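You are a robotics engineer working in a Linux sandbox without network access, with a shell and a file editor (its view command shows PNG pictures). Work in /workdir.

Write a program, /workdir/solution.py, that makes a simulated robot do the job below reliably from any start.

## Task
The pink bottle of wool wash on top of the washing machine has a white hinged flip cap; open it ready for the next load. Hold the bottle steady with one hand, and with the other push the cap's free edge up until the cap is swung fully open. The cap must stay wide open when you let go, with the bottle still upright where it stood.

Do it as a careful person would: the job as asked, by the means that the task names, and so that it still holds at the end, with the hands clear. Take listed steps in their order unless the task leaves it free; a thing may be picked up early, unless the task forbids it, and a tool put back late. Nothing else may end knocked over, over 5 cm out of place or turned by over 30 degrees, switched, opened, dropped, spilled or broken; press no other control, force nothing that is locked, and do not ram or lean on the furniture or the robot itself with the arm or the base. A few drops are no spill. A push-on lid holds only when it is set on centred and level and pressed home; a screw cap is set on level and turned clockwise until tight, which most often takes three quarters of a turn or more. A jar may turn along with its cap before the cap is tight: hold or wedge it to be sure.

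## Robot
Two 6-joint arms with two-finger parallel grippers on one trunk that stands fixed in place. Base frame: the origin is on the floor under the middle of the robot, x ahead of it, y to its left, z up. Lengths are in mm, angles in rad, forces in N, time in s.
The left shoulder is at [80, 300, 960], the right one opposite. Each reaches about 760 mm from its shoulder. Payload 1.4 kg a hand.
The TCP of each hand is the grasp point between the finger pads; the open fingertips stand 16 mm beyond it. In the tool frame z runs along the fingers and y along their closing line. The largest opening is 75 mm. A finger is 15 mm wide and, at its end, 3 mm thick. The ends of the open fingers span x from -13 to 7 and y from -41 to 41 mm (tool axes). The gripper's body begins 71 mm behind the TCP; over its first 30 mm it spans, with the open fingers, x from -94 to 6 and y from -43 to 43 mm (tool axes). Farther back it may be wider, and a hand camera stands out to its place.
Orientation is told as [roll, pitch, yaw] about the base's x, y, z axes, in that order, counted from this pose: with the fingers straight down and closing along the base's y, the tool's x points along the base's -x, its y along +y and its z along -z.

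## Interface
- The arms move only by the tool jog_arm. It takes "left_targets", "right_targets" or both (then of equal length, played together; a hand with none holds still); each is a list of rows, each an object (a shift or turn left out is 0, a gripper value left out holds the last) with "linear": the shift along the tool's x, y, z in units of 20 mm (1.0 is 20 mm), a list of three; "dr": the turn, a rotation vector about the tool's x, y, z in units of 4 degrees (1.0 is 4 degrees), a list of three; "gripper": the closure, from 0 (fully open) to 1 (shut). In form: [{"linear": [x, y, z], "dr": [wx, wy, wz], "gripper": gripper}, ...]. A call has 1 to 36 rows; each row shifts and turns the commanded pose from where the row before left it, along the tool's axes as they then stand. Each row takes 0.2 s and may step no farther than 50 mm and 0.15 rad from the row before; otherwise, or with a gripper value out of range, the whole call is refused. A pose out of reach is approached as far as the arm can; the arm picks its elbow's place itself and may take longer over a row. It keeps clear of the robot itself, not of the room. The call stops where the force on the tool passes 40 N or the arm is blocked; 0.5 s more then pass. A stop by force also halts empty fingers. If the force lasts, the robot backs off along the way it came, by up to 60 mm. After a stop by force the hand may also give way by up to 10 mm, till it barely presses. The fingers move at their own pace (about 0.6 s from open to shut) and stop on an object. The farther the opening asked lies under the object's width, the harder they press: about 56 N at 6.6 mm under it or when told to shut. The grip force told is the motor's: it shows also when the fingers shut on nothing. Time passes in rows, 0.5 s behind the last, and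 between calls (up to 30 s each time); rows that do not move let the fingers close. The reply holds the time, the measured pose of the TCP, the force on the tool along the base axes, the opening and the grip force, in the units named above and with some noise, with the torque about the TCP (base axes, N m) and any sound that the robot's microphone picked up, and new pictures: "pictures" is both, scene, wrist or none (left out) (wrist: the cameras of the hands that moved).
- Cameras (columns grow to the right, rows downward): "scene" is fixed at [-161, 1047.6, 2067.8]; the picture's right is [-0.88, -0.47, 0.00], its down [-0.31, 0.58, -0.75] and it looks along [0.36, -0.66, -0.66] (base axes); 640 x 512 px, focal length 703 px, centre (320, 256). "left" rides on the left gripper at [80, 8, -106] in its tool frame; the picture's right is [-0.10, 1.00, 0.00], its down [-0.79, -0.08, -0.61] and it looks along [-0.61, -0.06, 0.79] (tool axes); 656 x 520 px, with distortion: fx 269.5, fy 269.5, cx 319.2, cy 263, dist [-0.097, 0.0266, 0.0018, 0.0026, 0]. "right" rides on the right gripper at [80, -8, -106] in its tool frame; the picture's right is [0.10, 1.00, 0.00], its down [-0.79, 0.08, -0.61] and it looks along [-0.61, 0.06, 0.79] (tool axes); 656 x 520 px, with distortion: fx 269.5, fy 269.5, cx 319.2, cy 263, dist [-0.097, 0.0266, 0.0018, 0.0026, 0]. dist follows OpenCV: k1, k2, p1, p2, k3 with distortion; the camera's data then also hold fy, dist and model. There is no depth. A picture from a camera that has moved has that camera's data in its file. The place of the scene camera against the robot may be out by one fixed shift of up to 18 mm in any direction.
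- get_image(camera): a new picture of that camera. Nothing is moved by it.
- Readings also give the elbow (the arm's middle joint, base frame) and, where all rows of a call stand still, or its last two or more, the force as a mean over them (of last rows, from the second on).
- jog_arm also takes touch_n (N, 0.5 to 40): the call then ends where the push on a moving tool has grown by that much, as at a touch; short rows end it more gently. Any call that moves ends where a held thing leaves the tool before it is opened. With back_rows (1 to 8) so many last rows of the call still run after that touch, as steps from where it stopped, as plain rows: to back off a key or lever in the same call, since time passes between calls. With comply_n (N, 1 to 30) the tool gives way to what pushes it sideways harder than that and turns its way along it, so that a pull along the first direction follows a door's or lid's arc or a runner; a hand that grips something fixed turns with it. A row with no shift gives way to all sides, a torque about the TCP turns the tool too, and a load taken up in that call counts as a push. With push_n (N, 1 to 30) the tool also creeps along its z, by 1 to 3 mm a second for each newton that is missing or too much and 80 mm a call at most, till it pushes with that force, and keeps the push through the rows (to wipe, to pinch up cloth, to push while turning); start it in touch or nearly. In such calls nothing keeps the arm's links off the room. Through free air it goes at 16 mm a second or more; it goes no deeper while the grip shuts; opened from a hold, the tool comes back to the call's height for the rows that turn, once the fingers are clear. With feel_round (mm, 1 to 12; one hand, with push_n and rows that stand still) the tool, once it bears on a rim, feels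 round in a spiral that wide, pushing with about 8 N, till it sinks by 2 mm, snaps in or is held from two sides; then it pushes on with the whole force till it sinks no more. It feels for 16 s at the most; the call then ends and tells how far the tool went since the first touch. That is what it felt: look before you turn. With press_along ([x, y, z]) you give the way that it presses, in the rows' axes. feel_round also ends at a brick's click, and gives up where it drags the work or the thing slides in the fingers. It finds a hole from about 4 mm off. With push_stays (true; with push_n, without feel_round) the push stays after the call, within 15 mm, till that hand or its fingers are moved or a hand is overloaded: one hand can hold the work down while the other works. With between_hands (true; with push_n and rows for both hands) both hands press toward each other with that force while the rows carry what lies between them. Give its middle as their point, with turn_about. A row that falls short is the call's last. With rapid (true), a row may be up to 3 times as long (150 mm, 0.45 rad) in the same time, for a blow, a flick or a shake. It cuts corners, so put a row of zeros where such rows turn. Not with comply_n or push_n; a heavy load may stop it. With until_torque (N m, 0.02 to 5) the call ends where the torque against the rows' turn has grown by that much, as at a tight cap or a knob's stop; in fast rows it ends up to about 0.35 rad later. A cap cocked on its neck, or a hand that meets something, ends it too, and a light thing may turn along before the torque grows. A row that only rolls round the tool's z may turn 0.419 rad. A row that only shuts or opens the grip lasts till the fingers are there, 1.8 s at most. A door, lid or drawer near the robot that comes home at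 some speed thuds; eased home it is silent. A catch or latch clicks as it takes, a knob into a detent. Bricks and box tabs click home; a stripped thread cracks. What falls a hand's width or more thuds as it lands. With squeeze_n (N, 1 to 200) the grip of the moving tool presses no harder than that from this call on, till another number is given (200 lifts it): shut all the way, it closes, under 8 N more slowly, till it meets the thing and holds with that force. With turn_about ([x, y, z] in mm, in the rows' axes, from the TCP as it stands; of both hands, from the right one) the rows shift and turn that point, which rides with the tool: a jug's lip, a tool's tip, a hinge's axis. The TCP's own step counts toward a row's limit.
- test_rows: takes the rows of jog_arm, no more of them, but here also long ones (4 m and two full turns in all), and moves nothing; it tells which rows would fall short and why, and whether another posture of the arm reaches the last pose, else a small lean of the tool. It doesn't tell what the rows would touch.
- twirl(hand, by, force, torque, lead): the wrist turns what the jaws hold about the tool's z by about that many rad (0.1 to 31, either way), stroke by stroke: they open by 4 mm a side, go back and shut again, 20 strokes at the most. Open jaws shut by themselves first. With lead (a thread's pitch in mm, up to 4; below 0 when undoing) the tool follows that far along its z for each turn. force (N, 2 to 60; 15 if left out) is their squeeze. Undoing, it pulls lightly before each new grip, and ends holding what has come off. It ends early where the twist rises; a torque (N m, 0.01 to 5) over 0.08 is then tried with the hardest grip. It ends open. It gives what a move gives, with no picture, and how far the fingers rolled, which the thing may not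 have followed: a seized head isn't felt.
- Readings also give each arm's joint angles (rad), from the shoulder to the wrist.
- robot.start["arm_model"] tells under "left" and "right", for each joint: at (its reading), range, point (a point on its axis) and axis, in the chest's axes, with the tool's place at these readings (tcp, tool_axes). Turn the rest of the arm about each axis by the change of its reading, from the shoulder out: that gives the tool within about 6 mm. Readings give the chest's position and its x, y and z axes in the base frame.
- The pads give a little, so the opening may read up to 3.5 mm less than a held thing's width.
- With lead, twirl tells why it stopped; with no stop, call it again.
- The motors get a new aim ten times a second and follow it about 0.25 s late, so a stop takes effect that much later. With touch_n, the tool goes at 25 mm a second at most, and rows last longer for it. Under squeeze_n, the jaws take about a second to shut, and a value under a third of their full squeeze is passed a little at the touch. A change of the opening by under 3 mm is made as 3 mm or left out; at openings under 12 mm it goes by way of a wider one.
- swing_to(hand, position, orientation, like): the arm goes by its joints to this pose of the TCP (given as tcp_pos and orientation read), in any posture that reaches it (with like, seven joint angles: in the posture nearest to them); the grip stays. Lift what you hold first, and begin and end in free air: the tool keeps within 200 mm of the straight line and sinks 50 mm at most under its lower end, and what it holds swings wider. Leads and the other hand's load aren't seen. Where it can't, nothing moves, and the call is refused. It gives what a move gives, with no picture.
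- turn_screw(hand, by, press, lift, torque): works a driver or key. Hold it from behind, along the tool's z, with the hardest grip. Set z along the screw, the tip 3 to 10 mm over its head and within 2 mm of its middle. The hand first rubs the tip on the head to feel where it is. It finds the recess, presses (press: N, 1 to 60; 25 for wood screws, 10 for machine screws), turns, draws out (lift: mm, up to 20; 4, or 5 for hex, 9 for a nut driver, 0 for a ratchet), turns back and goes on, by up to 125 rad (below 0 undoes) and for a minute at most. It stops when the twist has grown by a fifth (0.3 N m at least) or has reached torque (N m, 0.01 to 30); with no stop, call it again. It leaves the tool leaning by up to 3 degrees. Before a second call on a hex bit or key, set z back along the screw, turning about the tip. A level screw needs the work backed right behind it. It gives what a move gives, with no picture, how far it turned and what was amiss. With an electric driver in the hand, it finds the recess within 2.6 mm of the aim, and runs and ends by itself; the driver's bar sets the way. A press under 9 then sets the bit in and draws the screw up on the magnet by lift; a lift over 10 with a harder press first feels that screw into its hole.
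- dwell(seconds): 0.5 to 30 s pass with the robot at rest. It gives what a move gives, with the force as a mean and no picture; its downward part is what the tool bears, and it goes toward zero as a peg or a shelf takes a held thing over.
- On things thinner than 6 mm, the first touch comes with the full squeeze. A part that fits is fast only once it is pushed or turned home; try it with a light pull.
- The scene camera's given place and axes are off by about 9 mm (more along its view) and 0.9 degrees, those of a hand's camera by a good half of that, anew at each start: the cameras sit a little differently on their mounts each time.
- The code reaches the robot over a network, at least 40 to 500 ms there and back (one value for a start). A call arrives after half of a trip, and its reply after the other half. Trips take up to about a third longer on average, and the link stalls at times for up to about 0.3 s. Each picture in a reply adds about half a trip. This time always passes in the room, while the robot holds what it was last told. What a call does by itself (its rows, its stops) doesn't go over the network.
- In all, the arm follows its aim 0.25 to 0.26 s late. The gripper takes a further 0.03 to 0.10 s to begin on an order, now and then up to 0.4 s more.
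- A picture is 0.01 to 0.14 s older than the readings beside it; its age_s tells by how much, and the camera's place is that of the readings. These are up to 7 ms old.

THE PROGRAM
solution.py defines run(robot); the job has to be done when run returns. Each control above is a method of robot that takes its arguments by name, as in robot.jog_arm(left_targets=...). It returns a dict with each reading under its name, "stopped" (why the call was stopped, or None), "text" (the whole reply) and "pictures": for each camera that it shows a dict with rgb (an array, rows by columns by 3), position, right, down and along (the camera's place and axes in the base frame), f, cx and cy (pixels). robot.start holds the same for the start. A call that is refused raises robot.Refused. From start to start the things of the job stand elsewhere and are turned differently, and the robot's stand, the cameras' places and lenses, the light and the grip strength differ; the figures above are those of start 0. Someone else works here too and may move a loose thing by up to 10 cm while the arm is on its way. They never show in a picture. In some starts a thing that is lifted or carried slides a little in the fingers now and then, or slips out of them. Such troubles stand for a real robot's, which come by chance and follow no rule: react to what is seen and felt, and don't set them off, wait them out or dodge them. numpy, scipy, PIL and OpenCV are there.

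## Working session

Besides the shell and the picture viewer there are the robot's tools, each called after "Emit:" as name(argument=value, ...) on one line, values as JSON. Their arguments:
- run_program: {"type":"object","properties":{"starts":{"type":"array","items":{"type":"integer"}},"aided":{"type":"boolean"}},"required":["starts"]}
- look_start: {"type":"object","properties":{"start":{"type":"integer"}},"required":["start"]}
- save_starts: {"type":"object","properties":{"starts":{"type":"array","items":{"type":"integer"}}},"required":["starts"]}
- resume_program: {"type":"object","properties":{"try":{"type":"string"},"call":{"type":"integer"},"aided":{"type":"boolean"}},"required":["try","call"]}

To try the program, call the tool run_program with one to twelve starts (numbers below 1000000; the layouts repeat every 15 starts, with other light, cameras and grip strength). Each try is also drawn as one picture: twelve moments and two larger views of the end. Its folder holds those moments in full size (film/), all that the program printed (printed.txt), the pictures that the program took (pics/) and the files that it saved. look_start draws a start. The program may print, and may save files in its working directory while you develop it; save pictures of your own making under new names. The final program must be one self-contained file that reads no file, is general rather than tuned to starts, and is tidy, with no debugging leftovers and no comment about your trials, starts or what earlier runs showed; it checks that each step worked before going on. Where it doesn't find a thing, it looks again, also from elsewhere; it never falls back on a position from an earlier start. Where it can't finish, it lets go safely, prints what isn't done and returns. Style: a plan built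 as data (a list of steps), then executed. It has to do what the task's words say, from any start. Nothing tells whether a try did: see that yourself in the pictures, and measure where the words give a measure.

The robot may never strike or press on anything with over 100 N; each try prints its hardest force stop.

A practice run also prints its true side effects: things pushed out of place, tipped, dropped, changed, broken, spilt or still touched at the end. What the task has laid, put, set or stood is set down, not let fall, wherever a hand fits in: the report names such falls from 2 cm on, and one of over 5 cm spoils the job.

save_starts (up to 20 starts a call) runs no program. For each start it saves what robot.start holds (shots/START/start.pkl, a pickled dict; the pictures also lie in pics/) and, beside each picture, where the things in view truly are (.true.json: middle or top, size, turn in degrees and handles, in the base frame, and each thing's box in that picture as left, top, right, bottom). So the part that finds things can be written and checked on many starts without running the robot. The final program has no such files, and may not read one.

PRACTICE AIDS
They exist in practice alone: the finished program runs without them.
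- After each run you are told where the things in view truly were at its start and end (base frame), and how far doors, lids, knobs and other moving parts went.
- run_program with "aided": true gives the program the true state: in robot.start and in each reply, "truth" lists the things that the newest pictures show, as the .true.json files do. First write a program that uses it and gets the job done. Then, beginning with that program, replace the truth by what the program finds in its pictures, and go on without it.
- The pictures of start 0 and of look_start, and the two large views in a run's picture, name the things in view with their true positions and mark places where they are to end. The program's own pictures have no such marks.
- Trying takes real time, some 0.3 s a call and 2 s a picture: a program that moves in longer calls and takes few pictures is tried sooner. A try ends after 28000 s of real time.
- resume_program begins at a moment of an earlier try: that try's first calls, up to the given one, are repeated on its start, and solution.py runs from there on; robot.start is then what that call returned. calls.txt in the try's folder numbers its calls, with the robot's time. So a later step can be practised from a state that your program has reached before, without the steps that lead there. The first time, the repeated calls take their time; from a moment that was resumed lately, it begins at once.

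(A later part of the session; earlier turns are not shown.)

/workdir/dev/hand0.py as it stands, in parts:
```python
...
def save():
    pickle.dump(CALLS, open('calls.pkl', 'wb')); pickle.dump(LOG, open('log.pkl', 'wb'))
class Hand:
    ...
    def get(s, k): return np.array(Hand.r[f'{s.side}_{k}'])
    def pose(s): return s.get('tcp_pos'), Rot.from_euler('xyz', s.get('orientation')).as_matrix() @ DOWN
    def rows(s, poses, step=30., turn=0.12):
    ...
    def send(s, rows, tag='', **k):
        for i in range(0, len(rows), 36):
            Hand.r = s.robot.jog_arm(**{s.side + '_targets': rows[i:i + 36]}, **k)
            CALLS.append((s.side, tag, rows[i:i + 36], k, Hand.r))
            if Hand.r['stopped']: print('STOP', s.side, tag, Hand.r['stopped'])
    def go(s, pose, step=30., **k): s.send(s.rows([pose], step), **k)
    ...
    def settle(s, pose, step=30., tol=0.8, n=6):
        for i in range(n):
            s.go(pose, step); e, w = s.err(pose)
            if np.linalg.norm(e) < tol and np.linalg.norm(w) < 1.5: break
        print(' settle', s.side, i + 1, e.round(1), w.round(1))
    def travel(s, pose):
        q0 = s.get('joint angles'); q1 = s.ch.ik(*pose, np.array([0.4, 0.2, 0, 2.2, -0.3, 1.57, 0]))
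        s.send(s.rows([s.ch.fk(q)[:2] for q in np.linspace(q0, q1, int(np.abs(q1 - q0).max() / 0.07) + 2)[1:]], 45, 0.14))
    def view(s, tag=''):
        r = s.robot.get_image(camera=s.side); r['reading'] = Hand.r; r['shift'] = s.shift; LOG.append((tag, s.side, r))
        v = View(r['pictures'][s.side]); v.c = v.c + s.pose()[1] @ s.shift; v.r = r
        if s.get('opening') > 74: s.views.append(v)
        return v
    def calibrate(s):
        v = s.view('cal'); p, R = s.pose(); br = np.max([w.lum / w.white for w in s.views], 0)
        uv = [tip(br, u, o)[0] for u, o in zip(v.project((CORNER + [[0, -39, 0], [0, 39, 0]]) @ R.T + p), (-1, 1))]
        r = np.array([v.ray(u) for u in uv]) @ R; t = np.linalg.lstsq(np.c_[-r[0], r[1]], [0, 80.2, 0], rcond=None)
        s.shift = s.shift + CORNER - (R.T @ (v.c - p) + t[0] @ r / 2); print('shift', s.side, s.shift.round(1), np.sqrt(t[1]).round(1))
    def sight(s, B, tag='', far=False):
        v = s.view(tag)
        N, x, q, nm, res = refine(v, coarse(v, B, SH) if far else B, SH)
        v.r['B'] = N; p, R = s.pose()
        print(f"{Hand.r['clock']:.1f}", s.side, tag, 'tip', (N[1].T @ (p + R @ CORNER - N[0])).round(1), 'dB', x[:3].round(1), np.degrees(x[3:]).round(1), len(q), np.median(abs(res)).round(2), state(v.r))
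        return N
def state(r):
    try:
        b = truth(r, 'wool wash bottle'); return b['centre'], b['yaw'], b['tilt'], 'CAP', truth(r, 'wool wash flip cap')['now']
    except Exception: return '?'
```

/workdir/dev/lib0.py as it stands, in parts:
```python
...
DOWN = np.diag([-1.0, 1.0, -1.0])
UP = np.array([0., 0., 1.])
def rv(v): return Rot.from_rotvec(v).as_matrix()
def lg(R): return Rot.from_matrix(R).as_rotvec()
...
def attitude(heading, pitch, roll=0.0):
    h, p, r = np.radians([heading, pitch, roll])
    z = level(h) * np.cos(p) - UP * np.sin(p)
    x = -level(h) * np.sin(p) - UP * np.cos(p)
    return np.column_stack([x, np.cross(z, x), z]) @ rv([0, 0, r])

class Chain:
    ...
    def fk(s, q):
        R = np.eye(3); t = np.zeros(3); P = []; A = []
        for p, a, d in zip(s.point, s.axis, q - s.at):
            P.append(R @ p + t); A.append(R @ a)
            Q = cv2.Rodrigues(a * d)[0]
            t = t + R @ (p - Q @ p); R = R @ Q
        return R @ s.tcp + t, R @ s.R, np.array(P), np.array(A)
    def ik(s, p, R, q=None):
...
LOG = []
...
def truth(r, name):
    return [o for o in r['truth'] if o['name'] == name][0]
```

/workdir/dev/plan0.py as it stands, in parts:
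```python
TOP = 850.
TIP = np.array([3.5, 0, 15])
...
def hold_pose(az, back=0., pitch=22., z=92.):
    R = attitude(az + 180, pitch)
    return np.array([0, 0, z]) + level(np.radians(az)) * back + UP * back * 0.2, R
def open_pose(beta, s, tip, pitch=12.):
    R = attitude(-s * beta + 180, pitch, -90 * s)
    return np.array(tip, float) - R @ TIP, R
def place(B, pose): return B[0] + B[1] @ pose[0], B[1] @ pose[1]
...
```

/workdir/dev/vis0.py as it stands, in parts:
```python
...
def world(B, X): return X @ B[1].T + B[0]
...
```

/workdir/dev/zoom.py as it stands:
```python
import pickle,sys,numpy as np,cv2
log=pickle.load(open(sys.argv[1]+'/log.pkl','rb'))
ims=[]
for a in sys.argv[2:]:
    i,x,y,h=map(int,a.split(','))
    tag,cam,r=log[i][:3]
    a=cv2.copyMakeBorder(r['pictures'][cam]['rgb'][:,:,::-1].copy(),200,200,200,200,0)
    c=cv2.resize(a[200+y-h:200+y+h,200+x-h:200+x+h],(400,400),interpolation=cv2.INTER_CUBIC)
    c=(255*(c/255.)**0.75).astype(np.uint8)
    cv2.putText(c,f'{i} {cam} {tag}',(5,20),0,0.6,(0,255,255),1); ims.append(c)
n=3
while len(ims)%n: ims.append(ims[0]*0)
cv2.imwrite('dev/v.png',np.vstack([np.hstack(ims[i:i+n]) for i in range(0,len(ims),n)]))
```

View /workdir/dev/v.png

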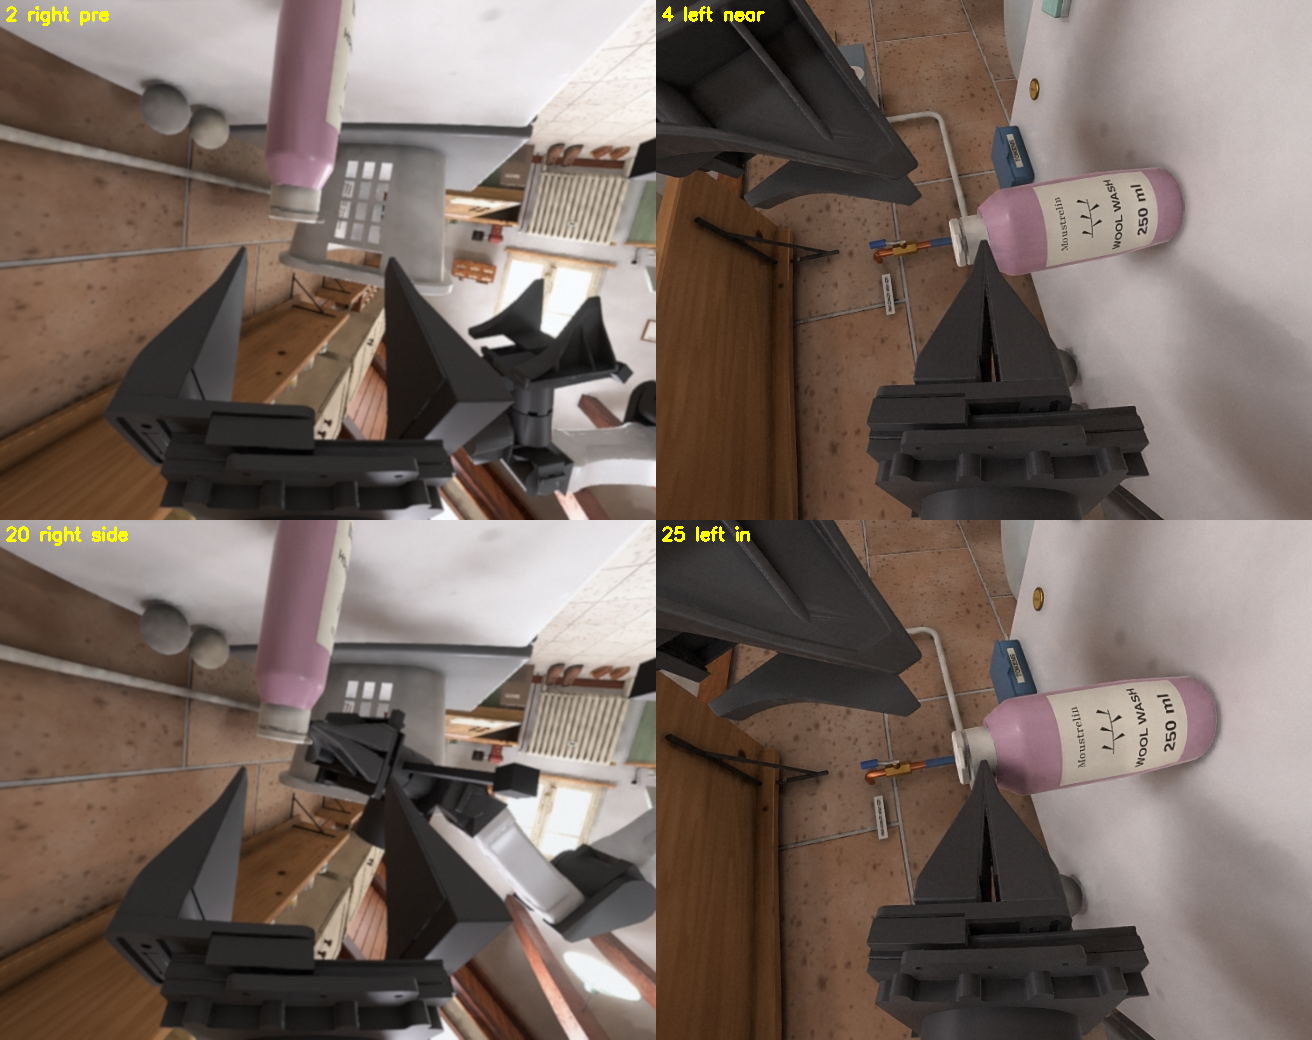

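```bash
cd /workdir && cat > dev/e5.py <<'EOF'
KJ = np.array([80, 80, 1e9, 80, 20, 10, 10.])
def give(h, F, at):
    p0, R0, P, A = h.ch.fk(h.get('joint angles'))
    dq = (np.cross(A, at - P) / 1000) @ F / KJ
    p, R = h.pose()
    return p + dq @ np.cross(A, p0 - P), rv(dq @ A) @ R
def run(robot):
    try: job(robot)
    finally: save()
def job(robot):
    np.set_printoptions(suppress=True)
    L, R = Hand(robot, 'left'), Hand(robot, 'right')
    t = truth(robot.start, 'wool wash bottle'); B = (np.r_[t['centre'][:2], TOP], rv(UP * np.radians(t['yaw'] - 90)))
    H, O, az, beta, s = R, L, 90, 30, 1
    hp = lambda back: hold_pose(az, back, 20, 95)
    for h, g in ((L, 1), (R, -1)):
        h.go((np.array([290, g * 250, 1000.]), DOWN))
        h.travel((np.array([330, g * 170, 1060.]), attitude(-g * 20, 75)))
        h.calibrate()
    p, Rr = place(B, hp(70)); H.travel((p + UP * 25, Rr))
    BH = H.sight(B, 'pre', True)
    H.settle(place(BH, hp(55)), tol=1.5); BH = H.sight(BH, 'pre2')
    H.settle(place(BH, hp(0)), 12)
    H.send([{'gripper': 1.0}, {}, {}], squeeze_n=30)
    print('grip', H.get('opening'), H.get('gripper_force'), H.get('ft_force'))
    for i in range(2):
        H.go(give(H, -UP * 3, BH[0]), tag='press'); print('press', H.pose()[0], H.get('ft_force'), H.get('wrist_torque'))
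    H.view('pressed')
    O.send([{'gripper': 1.0}])
    O.travel(place(B, open_pose(beta, s, [60, 0, 155]))); BO = O.sight(B, 'pre', True)
    def to(t):
        p, Rr = O.pose(); O.go((world(BO, np.array(t, float)) - Rr @ TIP, Rr))
    O.settle(place(BO, open_pose(beta, s, [40, 0, 148])), 12); BO = O.sight(BO, 'near')
    for x in (36, 32, 28, 24, 21): to([x, 0, 149])
    BO = O.sight(BO, 'near')
    for x in (19, 17, 15, 14):
        to([x, 0, 150]); BO = O.sight(BO, 'in')
    H.view('touch')
    for i in range(12):
        p, Rr = O.pose(); O.send(O.rows([give(O, 1.2 * (UP - 0.15 * BO[1][:, 0]), p + Rr @ TIP)]) + [{}] * 3, tag='up'); print(O.get('mean force'), H.get('mean force'), [l for l in Hand.r['text'].split('\n') if 'sound' in l or 'click' in l]); BO = O.sight(BO, 'up')
        if state(LOG[-1][2])[-1] != '?' and state(LOG[-1][2])[-1] > 25: break
    H.view('end')
EOF
cat dev/lib0.py dev/plan0.py dev/vis0.py dev/hand0.py dev/e5.py > solution.py
```

```text
(no output)
```

Emit:
run_program(starts=[9], aided=true)

```text
start 9: the program ran to its end; ended at 74 s after 71 calls; force stops 0; side effects: wool wash is still touched; picture: runs/009_start9/film.png
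truly, at the start (base frame, mm): wool wash bottle middle [585.0, -73.0, 927.0], turned -116.0 degrees; wool wash flip cap middle [585.0, -73.0, 1007.0], turned to -0.0 degrees (shut 0.0, open 130.0); detergent tablet middle [480.0, -320.0, 858.0], turned 80.0 degrees; washing machine start button middle [394.0, -345.0, 760.0], slid to -0.0 (shut 0.0, open 2.0); washing machine power button middle [394.0, -240.0, 760.0], slid to -0.0 (shut 0.0, open 2.0); tumble dryer start button middle [374.0, 295.0, 760.0], slid to -0.0 (shut 0.0, open 2.0); detergent tablet middle [560.0, -310.0, 858.0], turned 105.0 degrees; tumble dryer power button middle [374.0, 400.0, 760.0], slid to -0.0 (shut 0.0, open 2.0); washing machine program dial middle [386.0, -85.0, 776.0], turned to 0.0 degrees (shut 0.0, open 315.0); laundry token middle [670.0, -320.0, 852.0], turned 120.0 degrees; tumble dryer program dial middle [366.0, 555.0, 776.0], turned to 0.0 degrees (shut 0.0, open 315.0); washing machine soap drawer middle [477.0, 96.0, 770.0], slid to 0.0 (shut 0.0, open 200.0); token tin lid middle [798.0, -300.0, 888.0], turned to -0.0 degrees (shut 0.0, open 100.0); token tin middle [800.0, -300.0, 867.0], turned -95.0 degrees; laundry basket middle [630.0, 550.0, 985.0], turned -90.0 degrees
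truly, at the end (base frame, mm): wool wash bottle middle [590.0, -78.0, 927.0], turned -118.0 degrees; wool wash flip cap middle [590.0, -78.0, 1007.0], turned to -0.0 degrees (shut 0.0, open 130.0); detergent tablet middle [560.0, -310.0, 858.0], turned 105.0 degrees; washing machine soap drawer middle [477.0, 96.0, 770.0], slid to 0.0 (shut 0.0, open 200.0); detergent tablet middle [480.0, -320.0, 858.0], turned 80.0 degrees; token tin lid middle [798.0, -300.0, 888.0], turned to -0.0 degrees (shut 0.0, open 100.0); wool dryer ball middle [870.0, 45.0, 882.0], turned 90.0 degrees; token tin middle [800.0, -300.0, 867.0], turned -95.0 degrees; wool dryer ball middle [870.0, 130.0, 882.0], turned 90.0 degrees; washer water valve middle [913.0, -250.0, 1122.0], turned to 90.0 degrees (shut 0.0, open 90.0); curd laundry soap middle [798.0, 59.0, 1447.0], turned -94.0 degrees
truly, parts that move: wool wash flip cap turns from 0 (shut) to 130 (open) degrees: -0 at the start, -0 to 0.1 on the way, -0 at the end; washing machine start button slides from 0 (shut) to 2 (open) mm: -0 at the start, -0 to -0 on the way, -0 at the end; washing machine power button slides from 0 (shut) to 2 (open) mm: -0 at the start, -0 to -0 on the way, -0 at the end; tumble dryer start button slides from 0 (shut) to 2 (open) mm: -0 at the start, -0 to -0 on the way, -0 at the end; tumble dryer power button slides from 0 (shut) to 2 (open) mm: -0 at the start, -0 to -0 on the way, -0 at the end; washing machine program dial turns from 0 (shut) to 315 (open) degrees: 0 at the start, 0 to 0 on the way, 0 at the end; tumble dryer program dial turns from 0 (shut) to 315 (open) degrees: 0 at the start, 0 to 0 on the way, 0 at the end; washing machine soap drawer slides from 0 (shut) to 200 (open)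 mm: 0 at the start, 0 to 0 on the way, 0 at the end
.0], -116.0, 0, 'CAP', -0.0)
47.5 left in tip [ 17.9   1.  149.8] dB [-0.2 -0.6  0.1] [ 0.2 -0.1  0.4] 212 0.34 ([585.0, -73.0, 927.0], -116.0, 0, 'CAP', -0.0)
48.7 left in tip [ 17.6   1.5 150. ] dB [ 1.8 -1.5  0.2] [-0.2 -0.  -1.2] 216 0.4 ([587.0, -74.0, 927.0], -117.0, 0, 'CAP', -0.0)
50.0 left in tip [ 17.4   1.2 150.7] dB [ 1.1 -2.  -0.1] [-0.   0.1 -0.7] 226 0.47 ([588.0, -76.0, 927.0], -117.0, 0, 'CAP', -0.0)
[-3.79  2.9  -0.27] [ 1.09 -0.7   5.96] []
52.2 left up tip [ 17.4   1.3 150.8] dB [ 0.3 -0.1  0.5] [-0.1 -0.1  0.1] 225 0.42 ([588.0, -77.0, 927.0], -118.0, 0, 'CAP', -0.0)
[-7.81  4.78 -1.37] [ 1.56 -0.53  5.89] []
54.0 left up tip [ 17.7   1.6 150.5] dB [ 0.2 -0.2  0.7] [-0.  -0.1 -0.1] 213 0.41 ([588.0, -77.0, 927.0], -118.0, 0, 'CAP', -0.0)
[-7.83  4.33 -2.76] [ 1.2  -0.72  5.81] []
56.1 left up tip [ 17.1   0.9 152.5] dB [ 0.2 -0.5  0.2] [-0.  -0.1 -0.3] 213 0.34 ([589.0, -77.0, 927.0], -118.0, 0, 'CAP', 0.1)
[-5.92  3.55 -3.59] [ 1.9  -0.95  5.82] []
58.0 left up tip [ 17.2   0.9 152.7] dB [ 0.1 -0.1  0.5] [-0.   0.  -0.1] 218 0.44 ([589.0, -77.0, 927.0], -118.0, 0, 'CAP', 0.1)
[-1.76  1.58 -2.94] [ 1.45 -0.38  5.39] []
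59.8 left up tip [ 13.   -0.2 172.9] dB [ 0.  -1.8 -0.1] [-0.3 -0.2 -0.3] 242 0.38 ([590.0, -78.0, 927.0], -118.0, 0, 'CAP', -0.0)
[ 0.55 -0.12 -1.85] [ 0.91 -0.56  5.4 ] []
61.7 left up tip [ 12.    1.9 194.2] dB [-0.5  0.  -0.5] [0.2 0.4 1. ] 253 0.39 ([590.0, -78.0, 927.0], -118.0, 0, 'CAP', -0.0)
[ 1.19 -0.14 -2.46] [ 1.7  -0.8   5.17] []
63.5 left up tip [ 11.1   2.2 204.3] dB [-0.8 -0.2  0.5] [-0.1 -0.  -1.2] 228 0.36 ([590.0, -78.0, 927.0], -118.0, 0, 'CAP', -0.0)
[ 0.35  0.23 -2.91] [ 1.14 -0.59  5.29] []
65.4 left up tip [ 12.4   2.2 214.7] dB [-1.4  0.3 -0.2] [ 0.6  0.9 -1.2] 196 0.32 ([590.0, -78.0, 927.0], -118.0, 0, 'CAP', -0.0)
[-0.11  0.44 -2.89] [ 1.56 -0.39  5.5 ] []
67.3 left up tip [ 11.    2.9 226.9] dB [ 1.1 -1.2 -0.5] [-1.1 -1.   0.5] 177 0.32 ([590.0, -78.0, 927.0], -118.0, 0, 'CAP', -0.0)
[ 1.55  0.09 -2.01] [ 1.28 -0.49  5.58] []
69.2 left up tip [ 10.4   0.9 240. ] dB [ 0.6 -0.2 -0.5] [ 0.4 -0.9  6. ] 133 0.22 ([590.0, -78.0, 927.0], -118.0, 0, 'CAP', -0.0)
[ 2.36 -0.87 -2.03] [ 1.23 -0.03  5.56] []
71.0 left up tip [ 10.7   0.6 250.2] dB [-0.3 -0.   0.1] [0.1 0.  0. ] 131 0.2 ([590.0, -78.0, 927.0], -118.0, 0, 'CAP', -0.0)
[ 0.23 -0.12 -2.47] [ 1.47 -0.42  5.68] []
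72.9 left up tip [ 11.2   1.4 260.9] dB [-0.6  0.  -0. ] [-0.2  0.3 -1. ] 139 0.27 ([590.0, -78.0, 927.0], -118.0, 0, 'CAP', -0.0)
```

```bash
cd /workdir && python - <<'EOF'
import pickle
log=pickle.load(open('runs/009_start9/log.pkl','rb'))
print([(i,l[0],l[1]) for i,l in enumerate(log)])
EOF
python dev/zoom.py runs/009_start9 11,320,245,45 14,320,245,45 15,320,245,45 16,320,245,45 17,345,245,60 12,320,245,150; cat runs/009_start9/calls.txt | cut -c1-150 | sed -n 40,62p
```

```text
[(0, 'cal', 'left'), (1, 'cal', 'right'), (2, 'pre', 'right'), (3, 'pre2', 'right'), (4, 'pressed', 'right'), (5, 'pre', 'left'), (6, 'near', 'left'), (7, 'near', 'left'), (8, 'in', 'left'), (9, 'in', 'left'), (10, 'in', 'left'), (11, 'in', 'left'), (12, 'touch', 'right'), (13, 'up', 'left'), (14, 'up', 'left'), (15, 'up', 'left'), (16, 'up', 'left'), (17, 'up', 'left'), (18, 'up', 'left'), (19, 'up', 'left'), (20, 'up', 'left'), (21, 'up', 'left'), (22, 'up', 'left'), (23, 'up', 'left'), (24, 'up', 'left'), (25, 'end', 'right')]
40 47.5 s jog_arm
41 47.6 s get_image
42 48.7 s jog_arm
43 48.9 s get_image
44 50.0 s jog_arm
45 50.2 s get_image
46 50.6 s get_image
47 52.2 s jog_arm
48 52.4 s get_image
49 54.0 s jog_arm
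50 54.2 s get_image
51 56.1 s jog_arm
52 56.3 s get_image
53 58.0 s jog_arm
54 58.1 s get_image
55 59.8 s jog_arm
56 60.0 s get_image
57 61.7 s jog_arm
58 61.9 s get_image
59 63.5 s jog_arm
60 63.8 s get_image
61 65.4 s jog_arm
62 65.6 s get_image
```

View /workdir/dev/v.png

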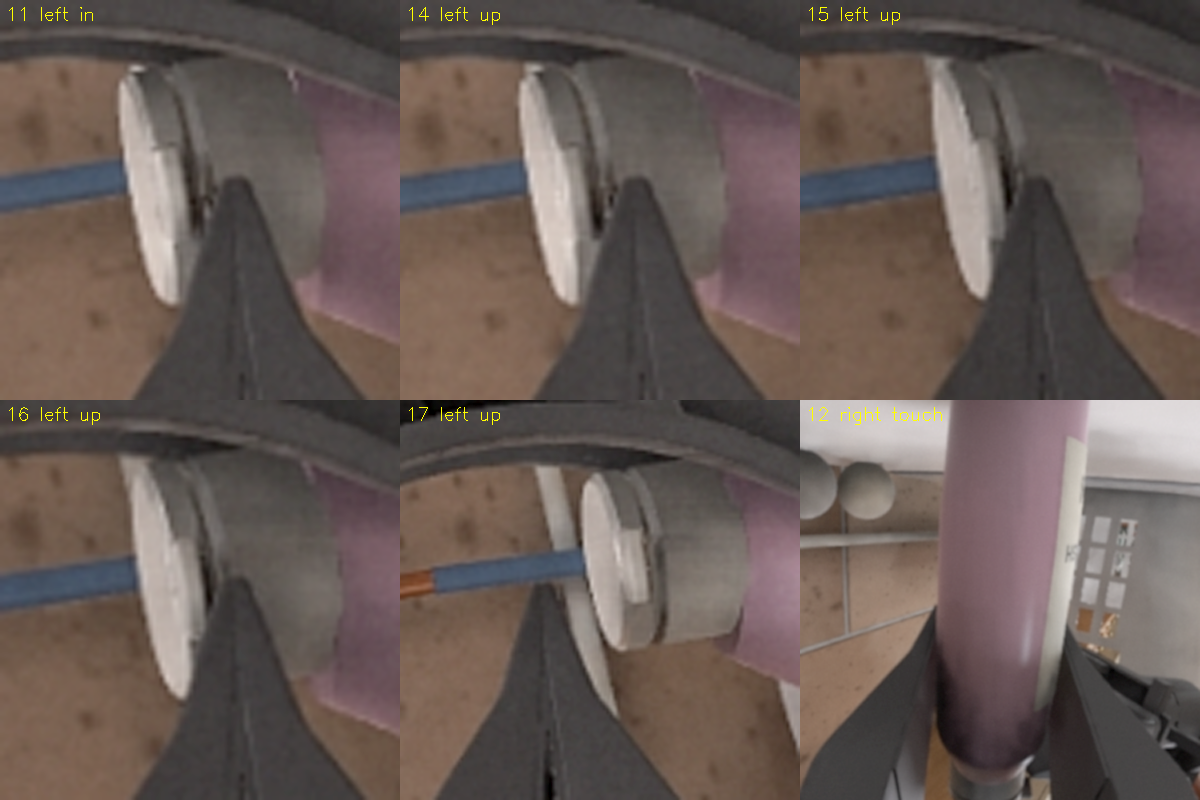

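```bash
cd /workdir && cat > dev/t_k.py <<'EOF'
import sys
exec(open('dev/lib0.py').read())
np.set_printoptions(suppress=True,precision=3,linewidth=200)
run=sys.argv[1]; st=pickle.load(open(f"shots/{run.split('start')[1]}/start.pkl",'rb'))
C=pickle.load(open(run+'/calls.pkl','rb'))
for side in ('left','right'):
    ch=Chain(st['arm_model'][side],np.array(st['chest position']))
    if side=='left': print(np.degrees(ch.lo),np.degrees(ch.hi)); print(ch.point, ch.axis, ch.tcp)
    pose=lambda r:(np.array(r[side+'_tcp_pos']),Rot.from_euler('xyz',r[side+'_orientation']).as_matrix()@DOWN)
    p,R=pose(st); D=[];T=[]
    for s,tag,rows,k,r in C:
        if s!=side: continue
        for row in rows:
            p=p+R@np.array(row.get('linear',[0,0,0]))*20; R=R@rv(np.radians(np.array(row.get('dr',[0,0,0]))*4))
        q=np.array(r[side+'_joint angles']); p0,R0,P,A=ch.fk(q); pm,Rm=pose(r)
        qc=ch.ik(p+p0-pm,R@Rm.T@R0,q)
        tau=np.cross(A,p0-P)/1000@r[side+'_ft_force']+A@r[side+'_wrist_torque']
        if qc is None: print('noik'); continue
        print(side,tag.ljust(5),(p-pm).round(1),(p0-pm).round(1),np.degrees(lg(R0@Rm.T)).round(1),np.delete(np.degrees(qc-q),2).round(1),np.delete(tau,2).round(2))
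        D.append(qc-q);T.append(tau)
    D=np.array(D);T=np.array(T)
    print([np.polyfit(D[:,j],T[:,j],1).round(2) for j in (0,1,3,4,5,6)])
EOF
python dev/t_k.py runs/009_start9
```

```text
[-148.  -88.    0.    2.  -88.    2. -118.] [173. 118.   0. 175.  88. 178. 118.]
[[  60.   299.9  919.1]
 [  80.   300.   960. ]
 [  80.   300.   960. ]
 [ 116.1  300.1 1221.5]
 [ 349.4  301.  1125.5]
 [ 389.   301.2 1051.5]
 [ 349.6  300.8 1016.2]] [[ 0.     0.    -1.   ]
 [-0.004  1.     0.   ]
 [ 0.     0.     0.   ]
 [-0.004  1.     0.   ]
 [-0.004  1.     0.   ]
 [ 1.     0.004  0.002]
 [-0.002  0.007  1.   ]] [305.8 299.9 885.1]
left       [ 0.5 -1.1  3.9] [ 0.  -0.3 -0.2] [ 0.   0.1 -0.1] [ 0.3 -0.3 -0.7  0.4  0.2  0.5] [ 0.05  0.55  1.53  0.69 -0.02 -0.  ]
left       [ 1.  -0.4  0.1] [-0.  -0.4 -0.3] [-0.   0.1 -0.1] [ 0.1  0.2 -0.2 -0.   0.1 -0.4] [-0.45  0.13  0.41  0.24  0.22 -0.11]
left       [ 0.5 -0.8  0.1] [ 0.2 -0.3 -0.2] [0. 0. 0.] [ 0.2  0.2 -0.3  0.1  0.2 -0.1] [-0.33  0.17  0.7   0.53  0.16 -0.01]
left       [ 1.3  1.2 -7.1] [ 0.1 -0.3 -0.6] [-0.   0.1 -0. ] [-0.2  0.8  0.1 -0.3 -0.3  0.4] [ 0.18 -1.52 -0.24 -0.19 -0.46  0.07]
left       [ 3.2  0.7 -4. ] [0.4 0.4 0.3] [-0.  0. -0.] [-0.3  0.9 -1.1  1.1 -0.3  0.1] [ 1.26 -0.39  1.    0.24 -0.86 -0.16]
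left       [ 3.3  1.  -3.7] [0.2 0.3 0.3] [-0.   0.1  0. ] [-0.3  0.9 -0.8  0.4 -0.3 -0.1] [ 0.94 -0.01  1.08  0.34 -0.67 -0.11]
left       [ 2.7  0.8 -5.1] [0.3 0.4 0.3] [-0.  0.  0.] [-0.2  0.9 -0.6  0.2 -0.3 -0.1] [ 0.62 -0.33  0.85  0.24 -0.68 -0.08]
left       [ 3.   0.4 -4.8] [-0.6 -0.3 -0. ] [-0.   0.1 -0.1] [-0.2  1.  -0.7  0.2 -0.2 -0. ] [ 0.89 -0.11  1.45  0.48 -0.91 -0.14]
left       [ 2.6  0.2 -4.6] [-0.2 -0.1 -0. ] [ 0.   0.1 -0.1] [-0.1  0.9 -0.7  0.2 -0.1 -0. ] [ 0.49 -0.4   0.91  0.26 -0.71 -0.1 ]
left       [ 2.4 -0.7 -4.6] [0.3 0.4 0.4] [-0.  -0.   0.1] [-0.   0.9 -0.7  0.3 -0.  -0. ] [ 2.08 -0.59  1.34  0.41 -1.26 -0.11]
left       [ 2.3 -0.5 -4.9] [-0.2 -0.7  0.1] [-0.1 -0.1 -0.2] [-0.   0.9 -0.6  0.2 -0.  -0. ] [ 1.32 -0.37  0.71  0.22 -0.75 -0.1 ]
left       [ 2.5 -1.4 -4.8] [ 0.1 -0.1  0. ] [-0.  0. -0.] [ 0.1  0.9 -0.8  0.3  0.2  0.1] [ 1.07 -1.    1.08  0.28 -1.17 -0.13]
left       [ 2.6 -2.3 -4.9] [0.2 0.2 0.2] [ 0.  -0.   0.1] [ 0.1  1.1 -0.9  0.2  0.2  0.1] [ 0.54 -0.37  1.15  0.39 -0.83 -0.11]
left       [ 2.2 -3.3 -5.3] [-0.6 -0.3 -0.4] [0.1 0.1 0. ] [ 0.3  1.  -0.8 -0.   0.5  0.2] [ 0.13 -0.64  1.1   0.37 -0.88 -0.13]
left       [ 2.9 -4.3 -6.1] [ 0.1  0.  -0.7] [ 0.1  0.1 -0. ] [ 0.4  1.3 -1.1  0.2  0.7  0.2] [ 0.42 -0.2   1.2   0.42 -0.85 -0.14]
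left up    [ 3.7 -4.7  4. ] [ 0.2  0.1 -0.3] [0. 0. 0.] [ 0.4  0.7 -1.3 -0.8  0.6  0.5] [-0.19  0.05  0.98  0.4  -0.51 -0.09]
left up    [ 4.7 -5.  14.1] [ 0.2  0.1 -0.3] [-0.  0.  0.] [ 0.4  0.3 -1.6 -1.6  0.6  0.7] [ 0.34  0.36  1.86  0.76 -0.88 -0.15]
left up    [ 4.2 -5.3 22.7] [ 0.2 -0.2  0.3] [ 0.  -0.1 -0.1] [ 0.4 -0.2 -1.5 -2.8  0.4  0.7] [ 0.62  0.66  2.    0.8  -0.89 -0.17]
left up    [ 4.3 -5.5 32.6] [ 0.2 -0.3 -0.4] [-0.1  0.  -0. ] [ 0.4 -0.7 -1.5 -4.1  0.3  1.1] [ 0.04  1.3   1.94  0.82 -0.45 -0.19]
left up    [-0.4 -3.5 24.3] [-0.1 -0.3  0. ] [ 0. -0. -0.] [ 0.4 -1.3 -1.1 -0.9  0.3  0.5] [-0.06  1.05  0.89  0.4  -0.04 -0.11]
left up    [-0.9 -1.3 14.8] [-0.   0.  -0.3] [-0. -0.  0.] [ 0.1 -0.9 -0.5 -0.4  0.   0.6] [-0.44  1.84  1.27  0.6   0.15 -0.12]
left up    [-1.  -1.  15.3] [ 0.2 -0.  -0.4] [0. 0. 0.] [ 0.1 -0.9 -0.5 -0.5  0.1  0.4] [-0.28  1.84  1.08  0.48  0.22 -0.19]
left up    [-0.9 -0.9 16. ] [ 0.1 -0.  -0.7] [ 0.   0.1 -0.1] [ 0.1 -0.8 -0.6 -0.8 -0.   0.3] [-0.01  1.62  1.05  0.5   0.11 -0.1 ]
left up    [-1.6 -0.5 15.6] [ 0.3  0.1 -0.4] [0.  0.2 0.1] [ 0.1 -1.  -0.6 -0.3  0.   0.4] [-0.47  0.84  0.72  0.31  0.01 -0.05]
left up    [-1.4 -0.3 14.4] [ 0.4  0.  -0.1] [-0.  0.  0.] [ 0.1 -0.9 -0.7  0.2  0.   0.2] [-0.66  0.91  0.37  0.19  0.31 -0.1 ]
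left up    [-1.6 -0.  15.3] [ 0.2 -0.2 -0.4] [-0. -0. -0.] [ 0.1 -0.9 -0.6 -0.2  0.1  0.2] [-0.24  0.74  0.09  0.11  0.27 -0.06]
left up    [-1.9  0.2 15.7] [-0.2 -0.4  0.2] [-0.   0.1 -0.1] [ 0.1 -1.  -0.5 -0.5  0.3  0.2] [ 0.21  0.82  0.68  0.28 -0.11 -0.08]
[array([-75.22,   0.43]), array([-49.57,   0.39]), array([-56.16,   0.25]), array([-7.01,  0.35]), array([-4.31, -0.42]), array([-1.97, -0.09])]
right       [0.2 0.3 3.6] [-0.  -0.1  0.2] [-0.   0.1  0. ] [ 0.2 -0.6 -0.3  0.1  0.3  0.4] [-0.1   0.19 -0.49 -0.67  0.03 -0.06]
right       [0.5 0.8 0.8] [-0.4 -0.2  0. ] [-0.  0. -0.] [ 0.4  0.1 -0.2  0.   0.5 -0.2] [-0.34  0.68  2.16  1.49  0.14 -0.05]
right       [ 0.9 -1.6 -5.4] [ 0.  -0.3 -0.4] [-0.  0.  0.] [-0.3  0.6  0.6 -1.1 -0.5  0.1] [ 0.01  0.17  0.59  0.36 -0.05  0.1 ]
right       [-0.9  1.2 -6.2] [-0.1  0.2  0.1] [0.  0.  0.1] [ 0.2  0.5  0.3 -0.2  0.3  0.2] [-1.16 -0.26 -1.26 -0.65  0.59 -0.18]
right       [ 0.6  0.1 -2.8] [0.1 0.1 0.1] [-0.  -0.   0.1] [ 0.   0.4  0.1 -0.3  0.2  0.3] [ 0.65 -0.21  0.69  0.38 -0.48  0.09]
right       [0.7 0.6 0.2] [-0.1 -0.3  0.1] [-0.  0. -0.] [ 0.1  0.1 -0.1 -0.2  0.   0.1] [ 1.35  0.37  1.31  0.67 -0.58  0.16]
right       [0.2 0.2 1.8] [-0.1 -0.1 -0.2] [-0.  0.  0.] [ 0.  -0.1 -0.2  0.2 -0.1 -0.3] [-0.16  0.43  0.12  0.03  0.18 -0.03]
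right       [-0.5  0.   3.5] [-0.3 -0.1 -0.5] [-0.   0.1  0. ] [-0.  -0.3 -0.2  0.5 -0.3 -0.1] [-0.22 -0.31 -0.26 -0.11  0.05 -0.01]
right       [-0.   0.3  5.7] [-0.3  0.1 -0.3] [-0.1  0.   0. ] [ 0.  -0.6 -0.3  0.5  0.   0.1] [ 0.24  1.01  0.99  0.38  0.07 -0.03]
right       [ 2.7  1.6 -1. ] [ 0.2 -0.4 -0.5] [-0.  0.  0.] [ 0.2  0.5 -0.3 -0.7  0.5  0.3] [ 0.64  0.    1.5   0.87 -0.68  0.18]
right       [ 1.   1.7 -1.8] [-0.4  0.2 -0.6] [-0.1  0.1  0. ] [ 0.2  0.3  0.  -0.7  0.4  0.5] [-0.53 -0.03 -0.4  -0.15  0.17  0.03]
right       [-0.8  1.7 -2.8] [-0.2  0.4  0.2] [0.  0.  0.1] [ 0.2  0.2  0.4 -0.6  0.2  0.5] [ 0.55  0.24  0.9   0.48 -0.35  0.09]
right       [-1.5  1.1 -2.5] [ 0.4 -0.6 -0.4] [ 0.  -0.1 -0.1] [ 0.1  0.1  0.5 -0.6  0.   0.5] [-1.18 -0.75 -1.39 -0.68  0.44 -0.15]
right       [-2.   0.6 -2.1] [ 0.2 -0.2 -0.2] [ 0.  -0.1  0.1] [ 0.  -0.   0.4 -0.3 -0.2  0.2] [-0.79 -0.71 -1.05 -0.51  0.29 -0.09]
right       [-2.1  0.4 -0.9] [-0.1 -0.1 -0.4] [0. 0. 0.] [ 0.  -0.1  0.4 -0.2 -0.4  0.1] [-0.68 -0.73 -1.19 -0.59  0.32 -0.15]
right       [-0.2  0.3  1.3] [-0.3 -0.1 -0.5] [ 0.  0. -0.] [ 0.  -0.2  0.2 -0.4 -0.   0.3] [-0.6  -0.11 -0.45 -0.23  0.28 -0.05]
right press [ -4.8  -1.3 -18.6] [ 0.  -0.1  0. ] [-0.  -0.   0.1] [0.1 1.2 0.6 1.1 0.7 0.2] [-0.81 -1.6  -1.57 -0.62  0.2   0.03]
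right press [-10.2  -5.4 -37.4] [-0.2  0.  -0.1] [0.1 0.1 0.1] [-0.   2.2  1.2  2.9  1.4 -0.1] [-0.17 -2.86 -1.82 -0.62 -0.26  0.08]
[array([-23.23,  -0.15]), array([-59.91,  -0.01]), array([-107.61,    0.23]), array([-12.87,  -0.01]), array([-10.21,   0.05]), array([ 0.23, -0.  ])]
```

```bash
cd /workdir && python dev/t_k.py runs/007_start7 | tail -n +16 | cut -c1-130; python - <<'EOF'
import pickle
C=pickle.load(open('/workdir/runs/009_start9/calls.pkl','rb'))
print(C[-8][4]['text']); print(C[-8][4].keys())
EOF
```

```text
left       [ 0.7  0.7 -1.3] [ 0.3  0.3 -0.4] [ 0.  -0.   0.1] [ 0.1  0.1  0.2 -0.1  0.5 -0.2] [-0.15  0.49  1.74  1.3  -0.    0.02
left       [ 1.   0.2 -1.1] [ 0.1  0.4 -0.6] [0.1 0.  0. ] [ 0.1  0.1  0.2 -0.3  0.2 -0.2] [ 0.09 -0.22 -0.06  0.13 -0.07  0.01]
left       [-3.1 -1.4 -4.5] [ 0.4 -0.1 -0.3] [-0.1  0.1  0. ] [ 0.2  0.2  0.6 -0.2 -0.4 -0.6] [-0.56 -1.38 -1.77 -0.76  0.2  -0.09
left       [ 1.7 -3.5  1.4] [ 0.  -0.5  0.2] [-0.  0. -0.] [ 0.5  0.6 -0.7 -0.6  0.9  0.4] [-0.01 -0.92  0.7   0.04 -0.08 -0.01]
left       [ 1.6 -2.6  1.1] [ 0.4  0.2 -1.2] [ 0.  0. -0.] [ 0.3  0.5 -0.6 -0.4  0.4  0.3] [-0.24 -1.15 -0.23 -0.27  0.04 -0.13]
left       [ 1.4 -1.9  0.6] [ 0.3  0.3 -0.2] [0.1 0.  0.1] [ 0.1  0.4 -0.5 -0.1  0.2  0.4] [-0.06 -0.31  0.57  0.1  -0.01 -0.05]
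left       [ 1.  -1.6  0.1] [ 0.5  0.4 -0.4] [0.  0.  0.1] [ 0.1  0.3 -0.5  0.1  0.1  0.2] [-0.32 -0.75 -0.32 -0.25  0.11 -0.06]
left       [ 1.8 -1.1 -2.8] [-0.4 -0.3 -0.9] [ 0.1  0.1 -0. ] [-0.1  0.5 -0.7  0.7 -0.3 -0.1] [ 0.99 -0.68  0.58 -0.03 -0.32  0.01
left       [ 0.9 -0.7 -3.2] [ 0.5  0.3 -0.9] [0.1 0.1 0.1] [-0.   0.4 -0.4  0.6 -0.1 -0.3] [ 0.13 -0.49  0.84  0.09 -0.09  0.03]
left       [-0.6 -1.8 -2.1] [ 0.3  0.  -0.7] [0.1 0.1 0. ] [ 0.2  0.3 -0.2  0.3  0.  -0.2] [-0.32 -0.75  0.21 -0.12  0.05 -0.01]
left       [ 0.6 -0.8 -1.1] [-0.3 -0.4 -0.6] [ 0.1  0.  -0. ] [ 0.   0.3 -0.2  0.1  0.1 -0.2] [-0.18 -1.61 -0.14 -0.38  0.03 -0.07
left in    [ 0.3 -2.8 -0.3] [0.4 0.2 0.4] [-0.  -0.   0.2] [ 0.4  0.5 -0.4 -0.4  0.7  0.5] [-0.24 -0.31  0.78  0.17  0.03 -0.03]
left in    [ 0.2 -5.5  0.3] [ 0.1 -0.  -0.2] [ 0.  -0.1  0.1] [ 0.3  0.8 -0.8 -0.4 -0.5  0.4] [-0.58 -0.58  0.94  0.13  0.16 -0.03
left in    [-0.7 -7.1  0.7] [-0.1 -0.6 -0.4] [-0.  0. -0.] [ 0.2  0.9 -1.  -0.3 -1.4 -0.2] [-0.15 -1.02  1.59  0.17 -0.01  0.06]
left in    [ -3.3 -11.1   0.9] [0.2 0.1 0.1] [-0. -0.  0.] [ 0.9  0.9 -1.2 -0.1 -0.4  0. ] [-1.04 -0.84  1.18  0.15  0.27  0.04]
left in    [ -5.4 -13.3   0. ] [ 0.   0.2 -1.1] [0.1 0.1 0. ] [ 0.8  1.  -1.3  0.2 -1.8 -0.4] [-0.3  -2.19  0.43 -0.23  0.02  0.04
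left in    [ -8.1 -16.6  -1.6] [-0.2 -0.6 -0.4] [-0.1  0.1 -0. ] [ 1.3  1.2 -1.4  0.2 -1.6 -0.2] [-1.83 -0.65  2.28  0.59  0.42  0
left up    [ -8.3 -19.3  10.6] [ 0.2 -0.2 -0.5] [0.  0.1 0. ] [ 1.3  0.7 -1.7 -0.9 -2.2 -0.6] [-0.69 -0.2   2.16  0.75  0.14  0.19
left up    [ -8.8 -21.5  22.9] [ 0.4  0.2 -0.9] [-0.  0. -0.] [ 1.3  0.3 -1.9 -2.3 -2.7 -0.9] [-2.01  0.24  2.45  0.94  0.54  0.23
left up    [-10.  -23.4  35.3] [ 0.2 -0.4 -0.1] [0. 0. 0.] [ 1.4 -0.3 -2.1 -3.6 -3.1 -0.9] [-2.53  0.4   2.49  0.98  0.73  0.24]
left up    [-11.2 -24.5  46.4] [-0.2 -0.3  0.2] [-0.1 -0.1 -0.1] [ 1.5 -0.7 -2.2 -4.8 -3.6 -1. ] [-1.85  1.41  3.1   1.35  0.55  0
left up    [-12.8 -25.2  56.5] [-0.1 -0.4  0.1] [-0.1 -0.1 -0.1] [ 1.6 -1.3 -2.4 -5.6 -3.6 -1.2] [-2.15  1.96  3.3   1.51  0.65  0
left up    [-13.7 -21.   56.9] [ 0.1 -0.3 -0.2] [-0. -0. -0.] [ 1.6 -1.8 -2.2 -4.7 -2.8 -0.9] [-1.66  2.74  3.52  1.66  0.42  0.29
left up    [-16.1 -20.   54.1] [ 0.1  0.2 -1.3] [ 0.1  0.2 -0. ] [ 1.6 -1.9 -2.2 -3.9 -3.  -0.9] [-2.44  2.38  2.59  1.21  0.64  0
left up    [-18.  -21.3  57. ] [0.3 0.1 0.1] [-0.   0.   0.1] [ 1.8 -1.7 -2.5 -4.5 -3.2 -0.5] [-2.2   2.2   2.51  1.15  0.49  0.16
left up    [-20.4 -21.7  69. ] [ 0.3  0.3 -0.7] [ 0.1 -0.1  0. ] [ 1.9 -2.2 -2.7 -5.6 -3.5 -0.9] [-1.99  2.73  3.17  1.41  0.46  0
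left up    [-22.8 -22.4  79. ] [-0.2 -0.6 -0.9] [ 0.1 -0.  -0.1] [ 2.1 -2.6 -3.1 -6.5 -3.6 -0.7] [-2.23  4.54  4.23  2.16  0.58  0
[array([-70.36,   0.04]), array([-79.54,   0.07]), array([-74.79,  -0.11]), array([-15.69,   0.1 ]), array([-8.51,  0.03]), array(
right       [ 2.1 -1.9  3.9] [ 0.1 -0.1 -0.2] [-0.1  0.   0.1] [-0.2 -0.4 -0.7  0.2  0.4 -0.1] [-0.36  0.27  0.26 -0.14  0.26 -0.1
right       [3.5 2.1 0.8] [-0.1 -0.4 -0.3] [-0.1  0.  -0.1] [ 0.3  0.9 -1.1  0.2  0.4 -0. ] [-0.3   0.66  1.89  1.3   0.12 -0.05]
right       [-0.4 -1.2 -3.5] [ 0.2 -0.2  0.2] [ 0.  -0.1  0. ] [-0.3  0.4  0.4 -0.5 -0.5 -0. ] [-0.48 -0.9  -1.48 -0.57  0.15 -0.0
right       [-3.7  2.9 -4. ] [ 0.2 -0.6 -0.3] [-0.  -0.  -0.1] [ 0.3  0.4  0.6 -0.5 -0.7  0.3] [-0.84 -0.85 -0.87 -0.28  0.11  0.0
right       [-4.1  1.3 -3.6] [-0.2 -0.1 -0.7] [0.  0.1 0. ] [ 0.1  0.2  0.5  0.1 -0.7 -0. ] [-1.13 -0.43 -0.86 -0.35  0.36 -0.08]
right       [-2.2  0.6 -0.7] [ 0.3 -0.  -0.1] [-0.  -0.1 -0. ] [ 0.  -0.1  0.3  0.  -0.4 -0.1] [-0.24  0.26 -0.04 -0.07  0.22 -0.0
right       [-0.5  1.2  2.5] [ 0.   0.4 -0.3] [0. 0. 0.] [ 0.1 -0.3  0.1 -0.3 -0.1  0.1] [-0.61  0.32 -0.83 -0.38  0.6  -0.06]
right       [ 1.5 -0.1  5.3] [-0.1  0.1  0.4] [ 0.  -0.   0.1] [-0.  -0.5 -0.2 -0.3  0.   0.2] [-0.39  1.17  0.63  0.14  0.41 -0.0
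right       [ 2.6 -0.6  6.1] [-0.1 -0.1 -0.4] [-0.  0.  0.] [-0.1 -0.5 -0.4 -0.3  0.1  0.1] [ 0.23  0.67  0.39  0.1   0.16 -0.05]
right       [4.3 2.8 1.1] [-0.  -0.1 -0.3] [0. 0. 0.] [ 0.4  0.7 -1.2  0.3  0.6  0.1] [ 0.13 -0.32  1.09  0.53 -0.56  0.15]
right       [4.3 2.8 0.5] [-0.1 -0.5 -0.6] [-0.   0.1 -0. ] [ 0.3  0.8 -1.3  0.4  0.5  0.3] [ 0.66  0.2   1.74  0.79 -0.68  0.21]
right       [ 1.6  3.2 -0.9] [-0.2 -0.2 -0.6] [-0.1  0.   0. ] [ 0.3  0.8 -1.1  0.7 -0.1 -0.3] [ 1.19  0.17  1.76  0.84 -0.69  0.2
right       [ 0.   2.7 -0.5] [-0.   0.1  0.1] [ 0.  -0.1  0.1] [ 0.1  0.6 -0.6  0.1 -0.8 -0.1] [ 0.59 -0.64  0.39  0.27 -0.51  0.1
right       [-0.6  0.8 -1.4] [ 0.4 -0.   0. ] [ 0.  -0.1  0. ] [-0.   0.4 -0.1 -0.1 -0.7 -0.1] [-0.17 -0.41  0.1   0.12 -0.13  0.0
right       [-1.2 -0.1 -2.3] [ 0.1 -0.  -0. ] [-0.  -0.1  0. ] [-0.   0.1  0.4 -0.4 -0.3 -0. ] [-0.29 -0.4  -0.91 -0.4   0.22 -0.0
right       [ 0.2 -1.  -0.2] [ 0.5 -0.2 -0.1] [ 0.  0. -0.] [-0.1 -0.   0.   0.1  0.1  0. ] [-0.36 -0.08 -0.64 -0.28  0.26 -0.04]
right       [ 2.1 -0.2  4.3] [ 0.4 -0.5 -0.4] [-0.  -0.  -0.1] [-0.  -0.3 -0.2 -0.4  0.2  0.2] [ 0.32  1.05  1.39  0.57 -0.08  0.0
right       [ 1.6 -0.3  4.1] [ 0.4 -0.8 -0.5] [-0.  0.  0.] [-0.1 -0.2 -0.4  0.1 -0.1 -0. ] [ 0.09  0.43  0.36  0.13  0.06 -0.01]
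right press [ -1.2  -3.1 -11. ] [ 0.6 -0.1  0.4] [ 0.  -0.2 -0.1] [-0.1  0.6  0.5  0.8  1.   0.1] [ 0.07 -1.42 -1.22 -0.45 -0.28  
right press [ -5.1  -6.7 -26.3] [-0.1 -0.1 -0.4] [-0. -0.  0.] [-0.2  1.6  1.2  1.9  1.8 -0.1] [-0.51 -2.47 -2.44 -0.85 -0.19  0.0
[array([54.32, -0.15]), array([-62.68,   0.15]), array([-91.98,  -0.23]), array([-3.97,  0.06]), array([-8.58, -0.  ]), array([-3.
clock: 59.8
left_tcp_pos: [578.3, -59.4, 1027.0]
left_orientation: [-1.398, 0.051, 0.598]
left_ft_force: [-0.6, 0.6, -1.8]
left_mean force: [-1.76, 1.58, -2.94]
left_wrist_torque: [0.05, 0.01, -0.04]
left_opening: 0.0
left_gripper_force: 44.5
left_joint angles: [0.405, 0.728, 0.0, 1.442, -0.394, 1.004, 1.51]
left_elbow: [240.0, 222.9, 1157.0]
right_tcp_pos: [583.4, -80.6, 945.6]
right_orientation: [0.131, -1.241, 0.936]
right_ft_force: [1.2, -0.5, 5.8]
right_mean force: [1.45, -0.38, 5.39]
right_wrist_torque: [-0.05, 0.18, -0.09]
right_opening: 44.1
right_gripper_force: 28.2
right_joint angles: [0.199, 0.604, 0.0, 1.623, -0.169, 0.757, -0.323]
right_elbow: [226.9, -266.0, 1177.0]
left joints allow a turn about the tool's z of: [3.491, -0.524]
chest position: [-0.1, -0.1, 960.0]
chest axes: [[1.0, 0.0, 0.0001], [0.0, 1.0, 0.0], [-0.0001, 0.0, 1.0]]
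dict_keys(['stopped', 'text', 'clock', 'left_tcp_pos', 'left_orientation', 'left_ft_force', 'left_mean force', 'left_wrist_torque', 'left_opening', 'left_gripper_force', 'left_joint angles', 'left_elbow', 'right_tcp_pos', 'right_orientation', 'right_ft_force', 'right_mean force', 'right_wrist_torque', 'right_opening', 'right_gripper_force', 'right_joint angles', 'right_elbow', "left joints allow a turn about the tool's z of", 'chest position', 'chest axes', 'truth', 'pictures'])
```

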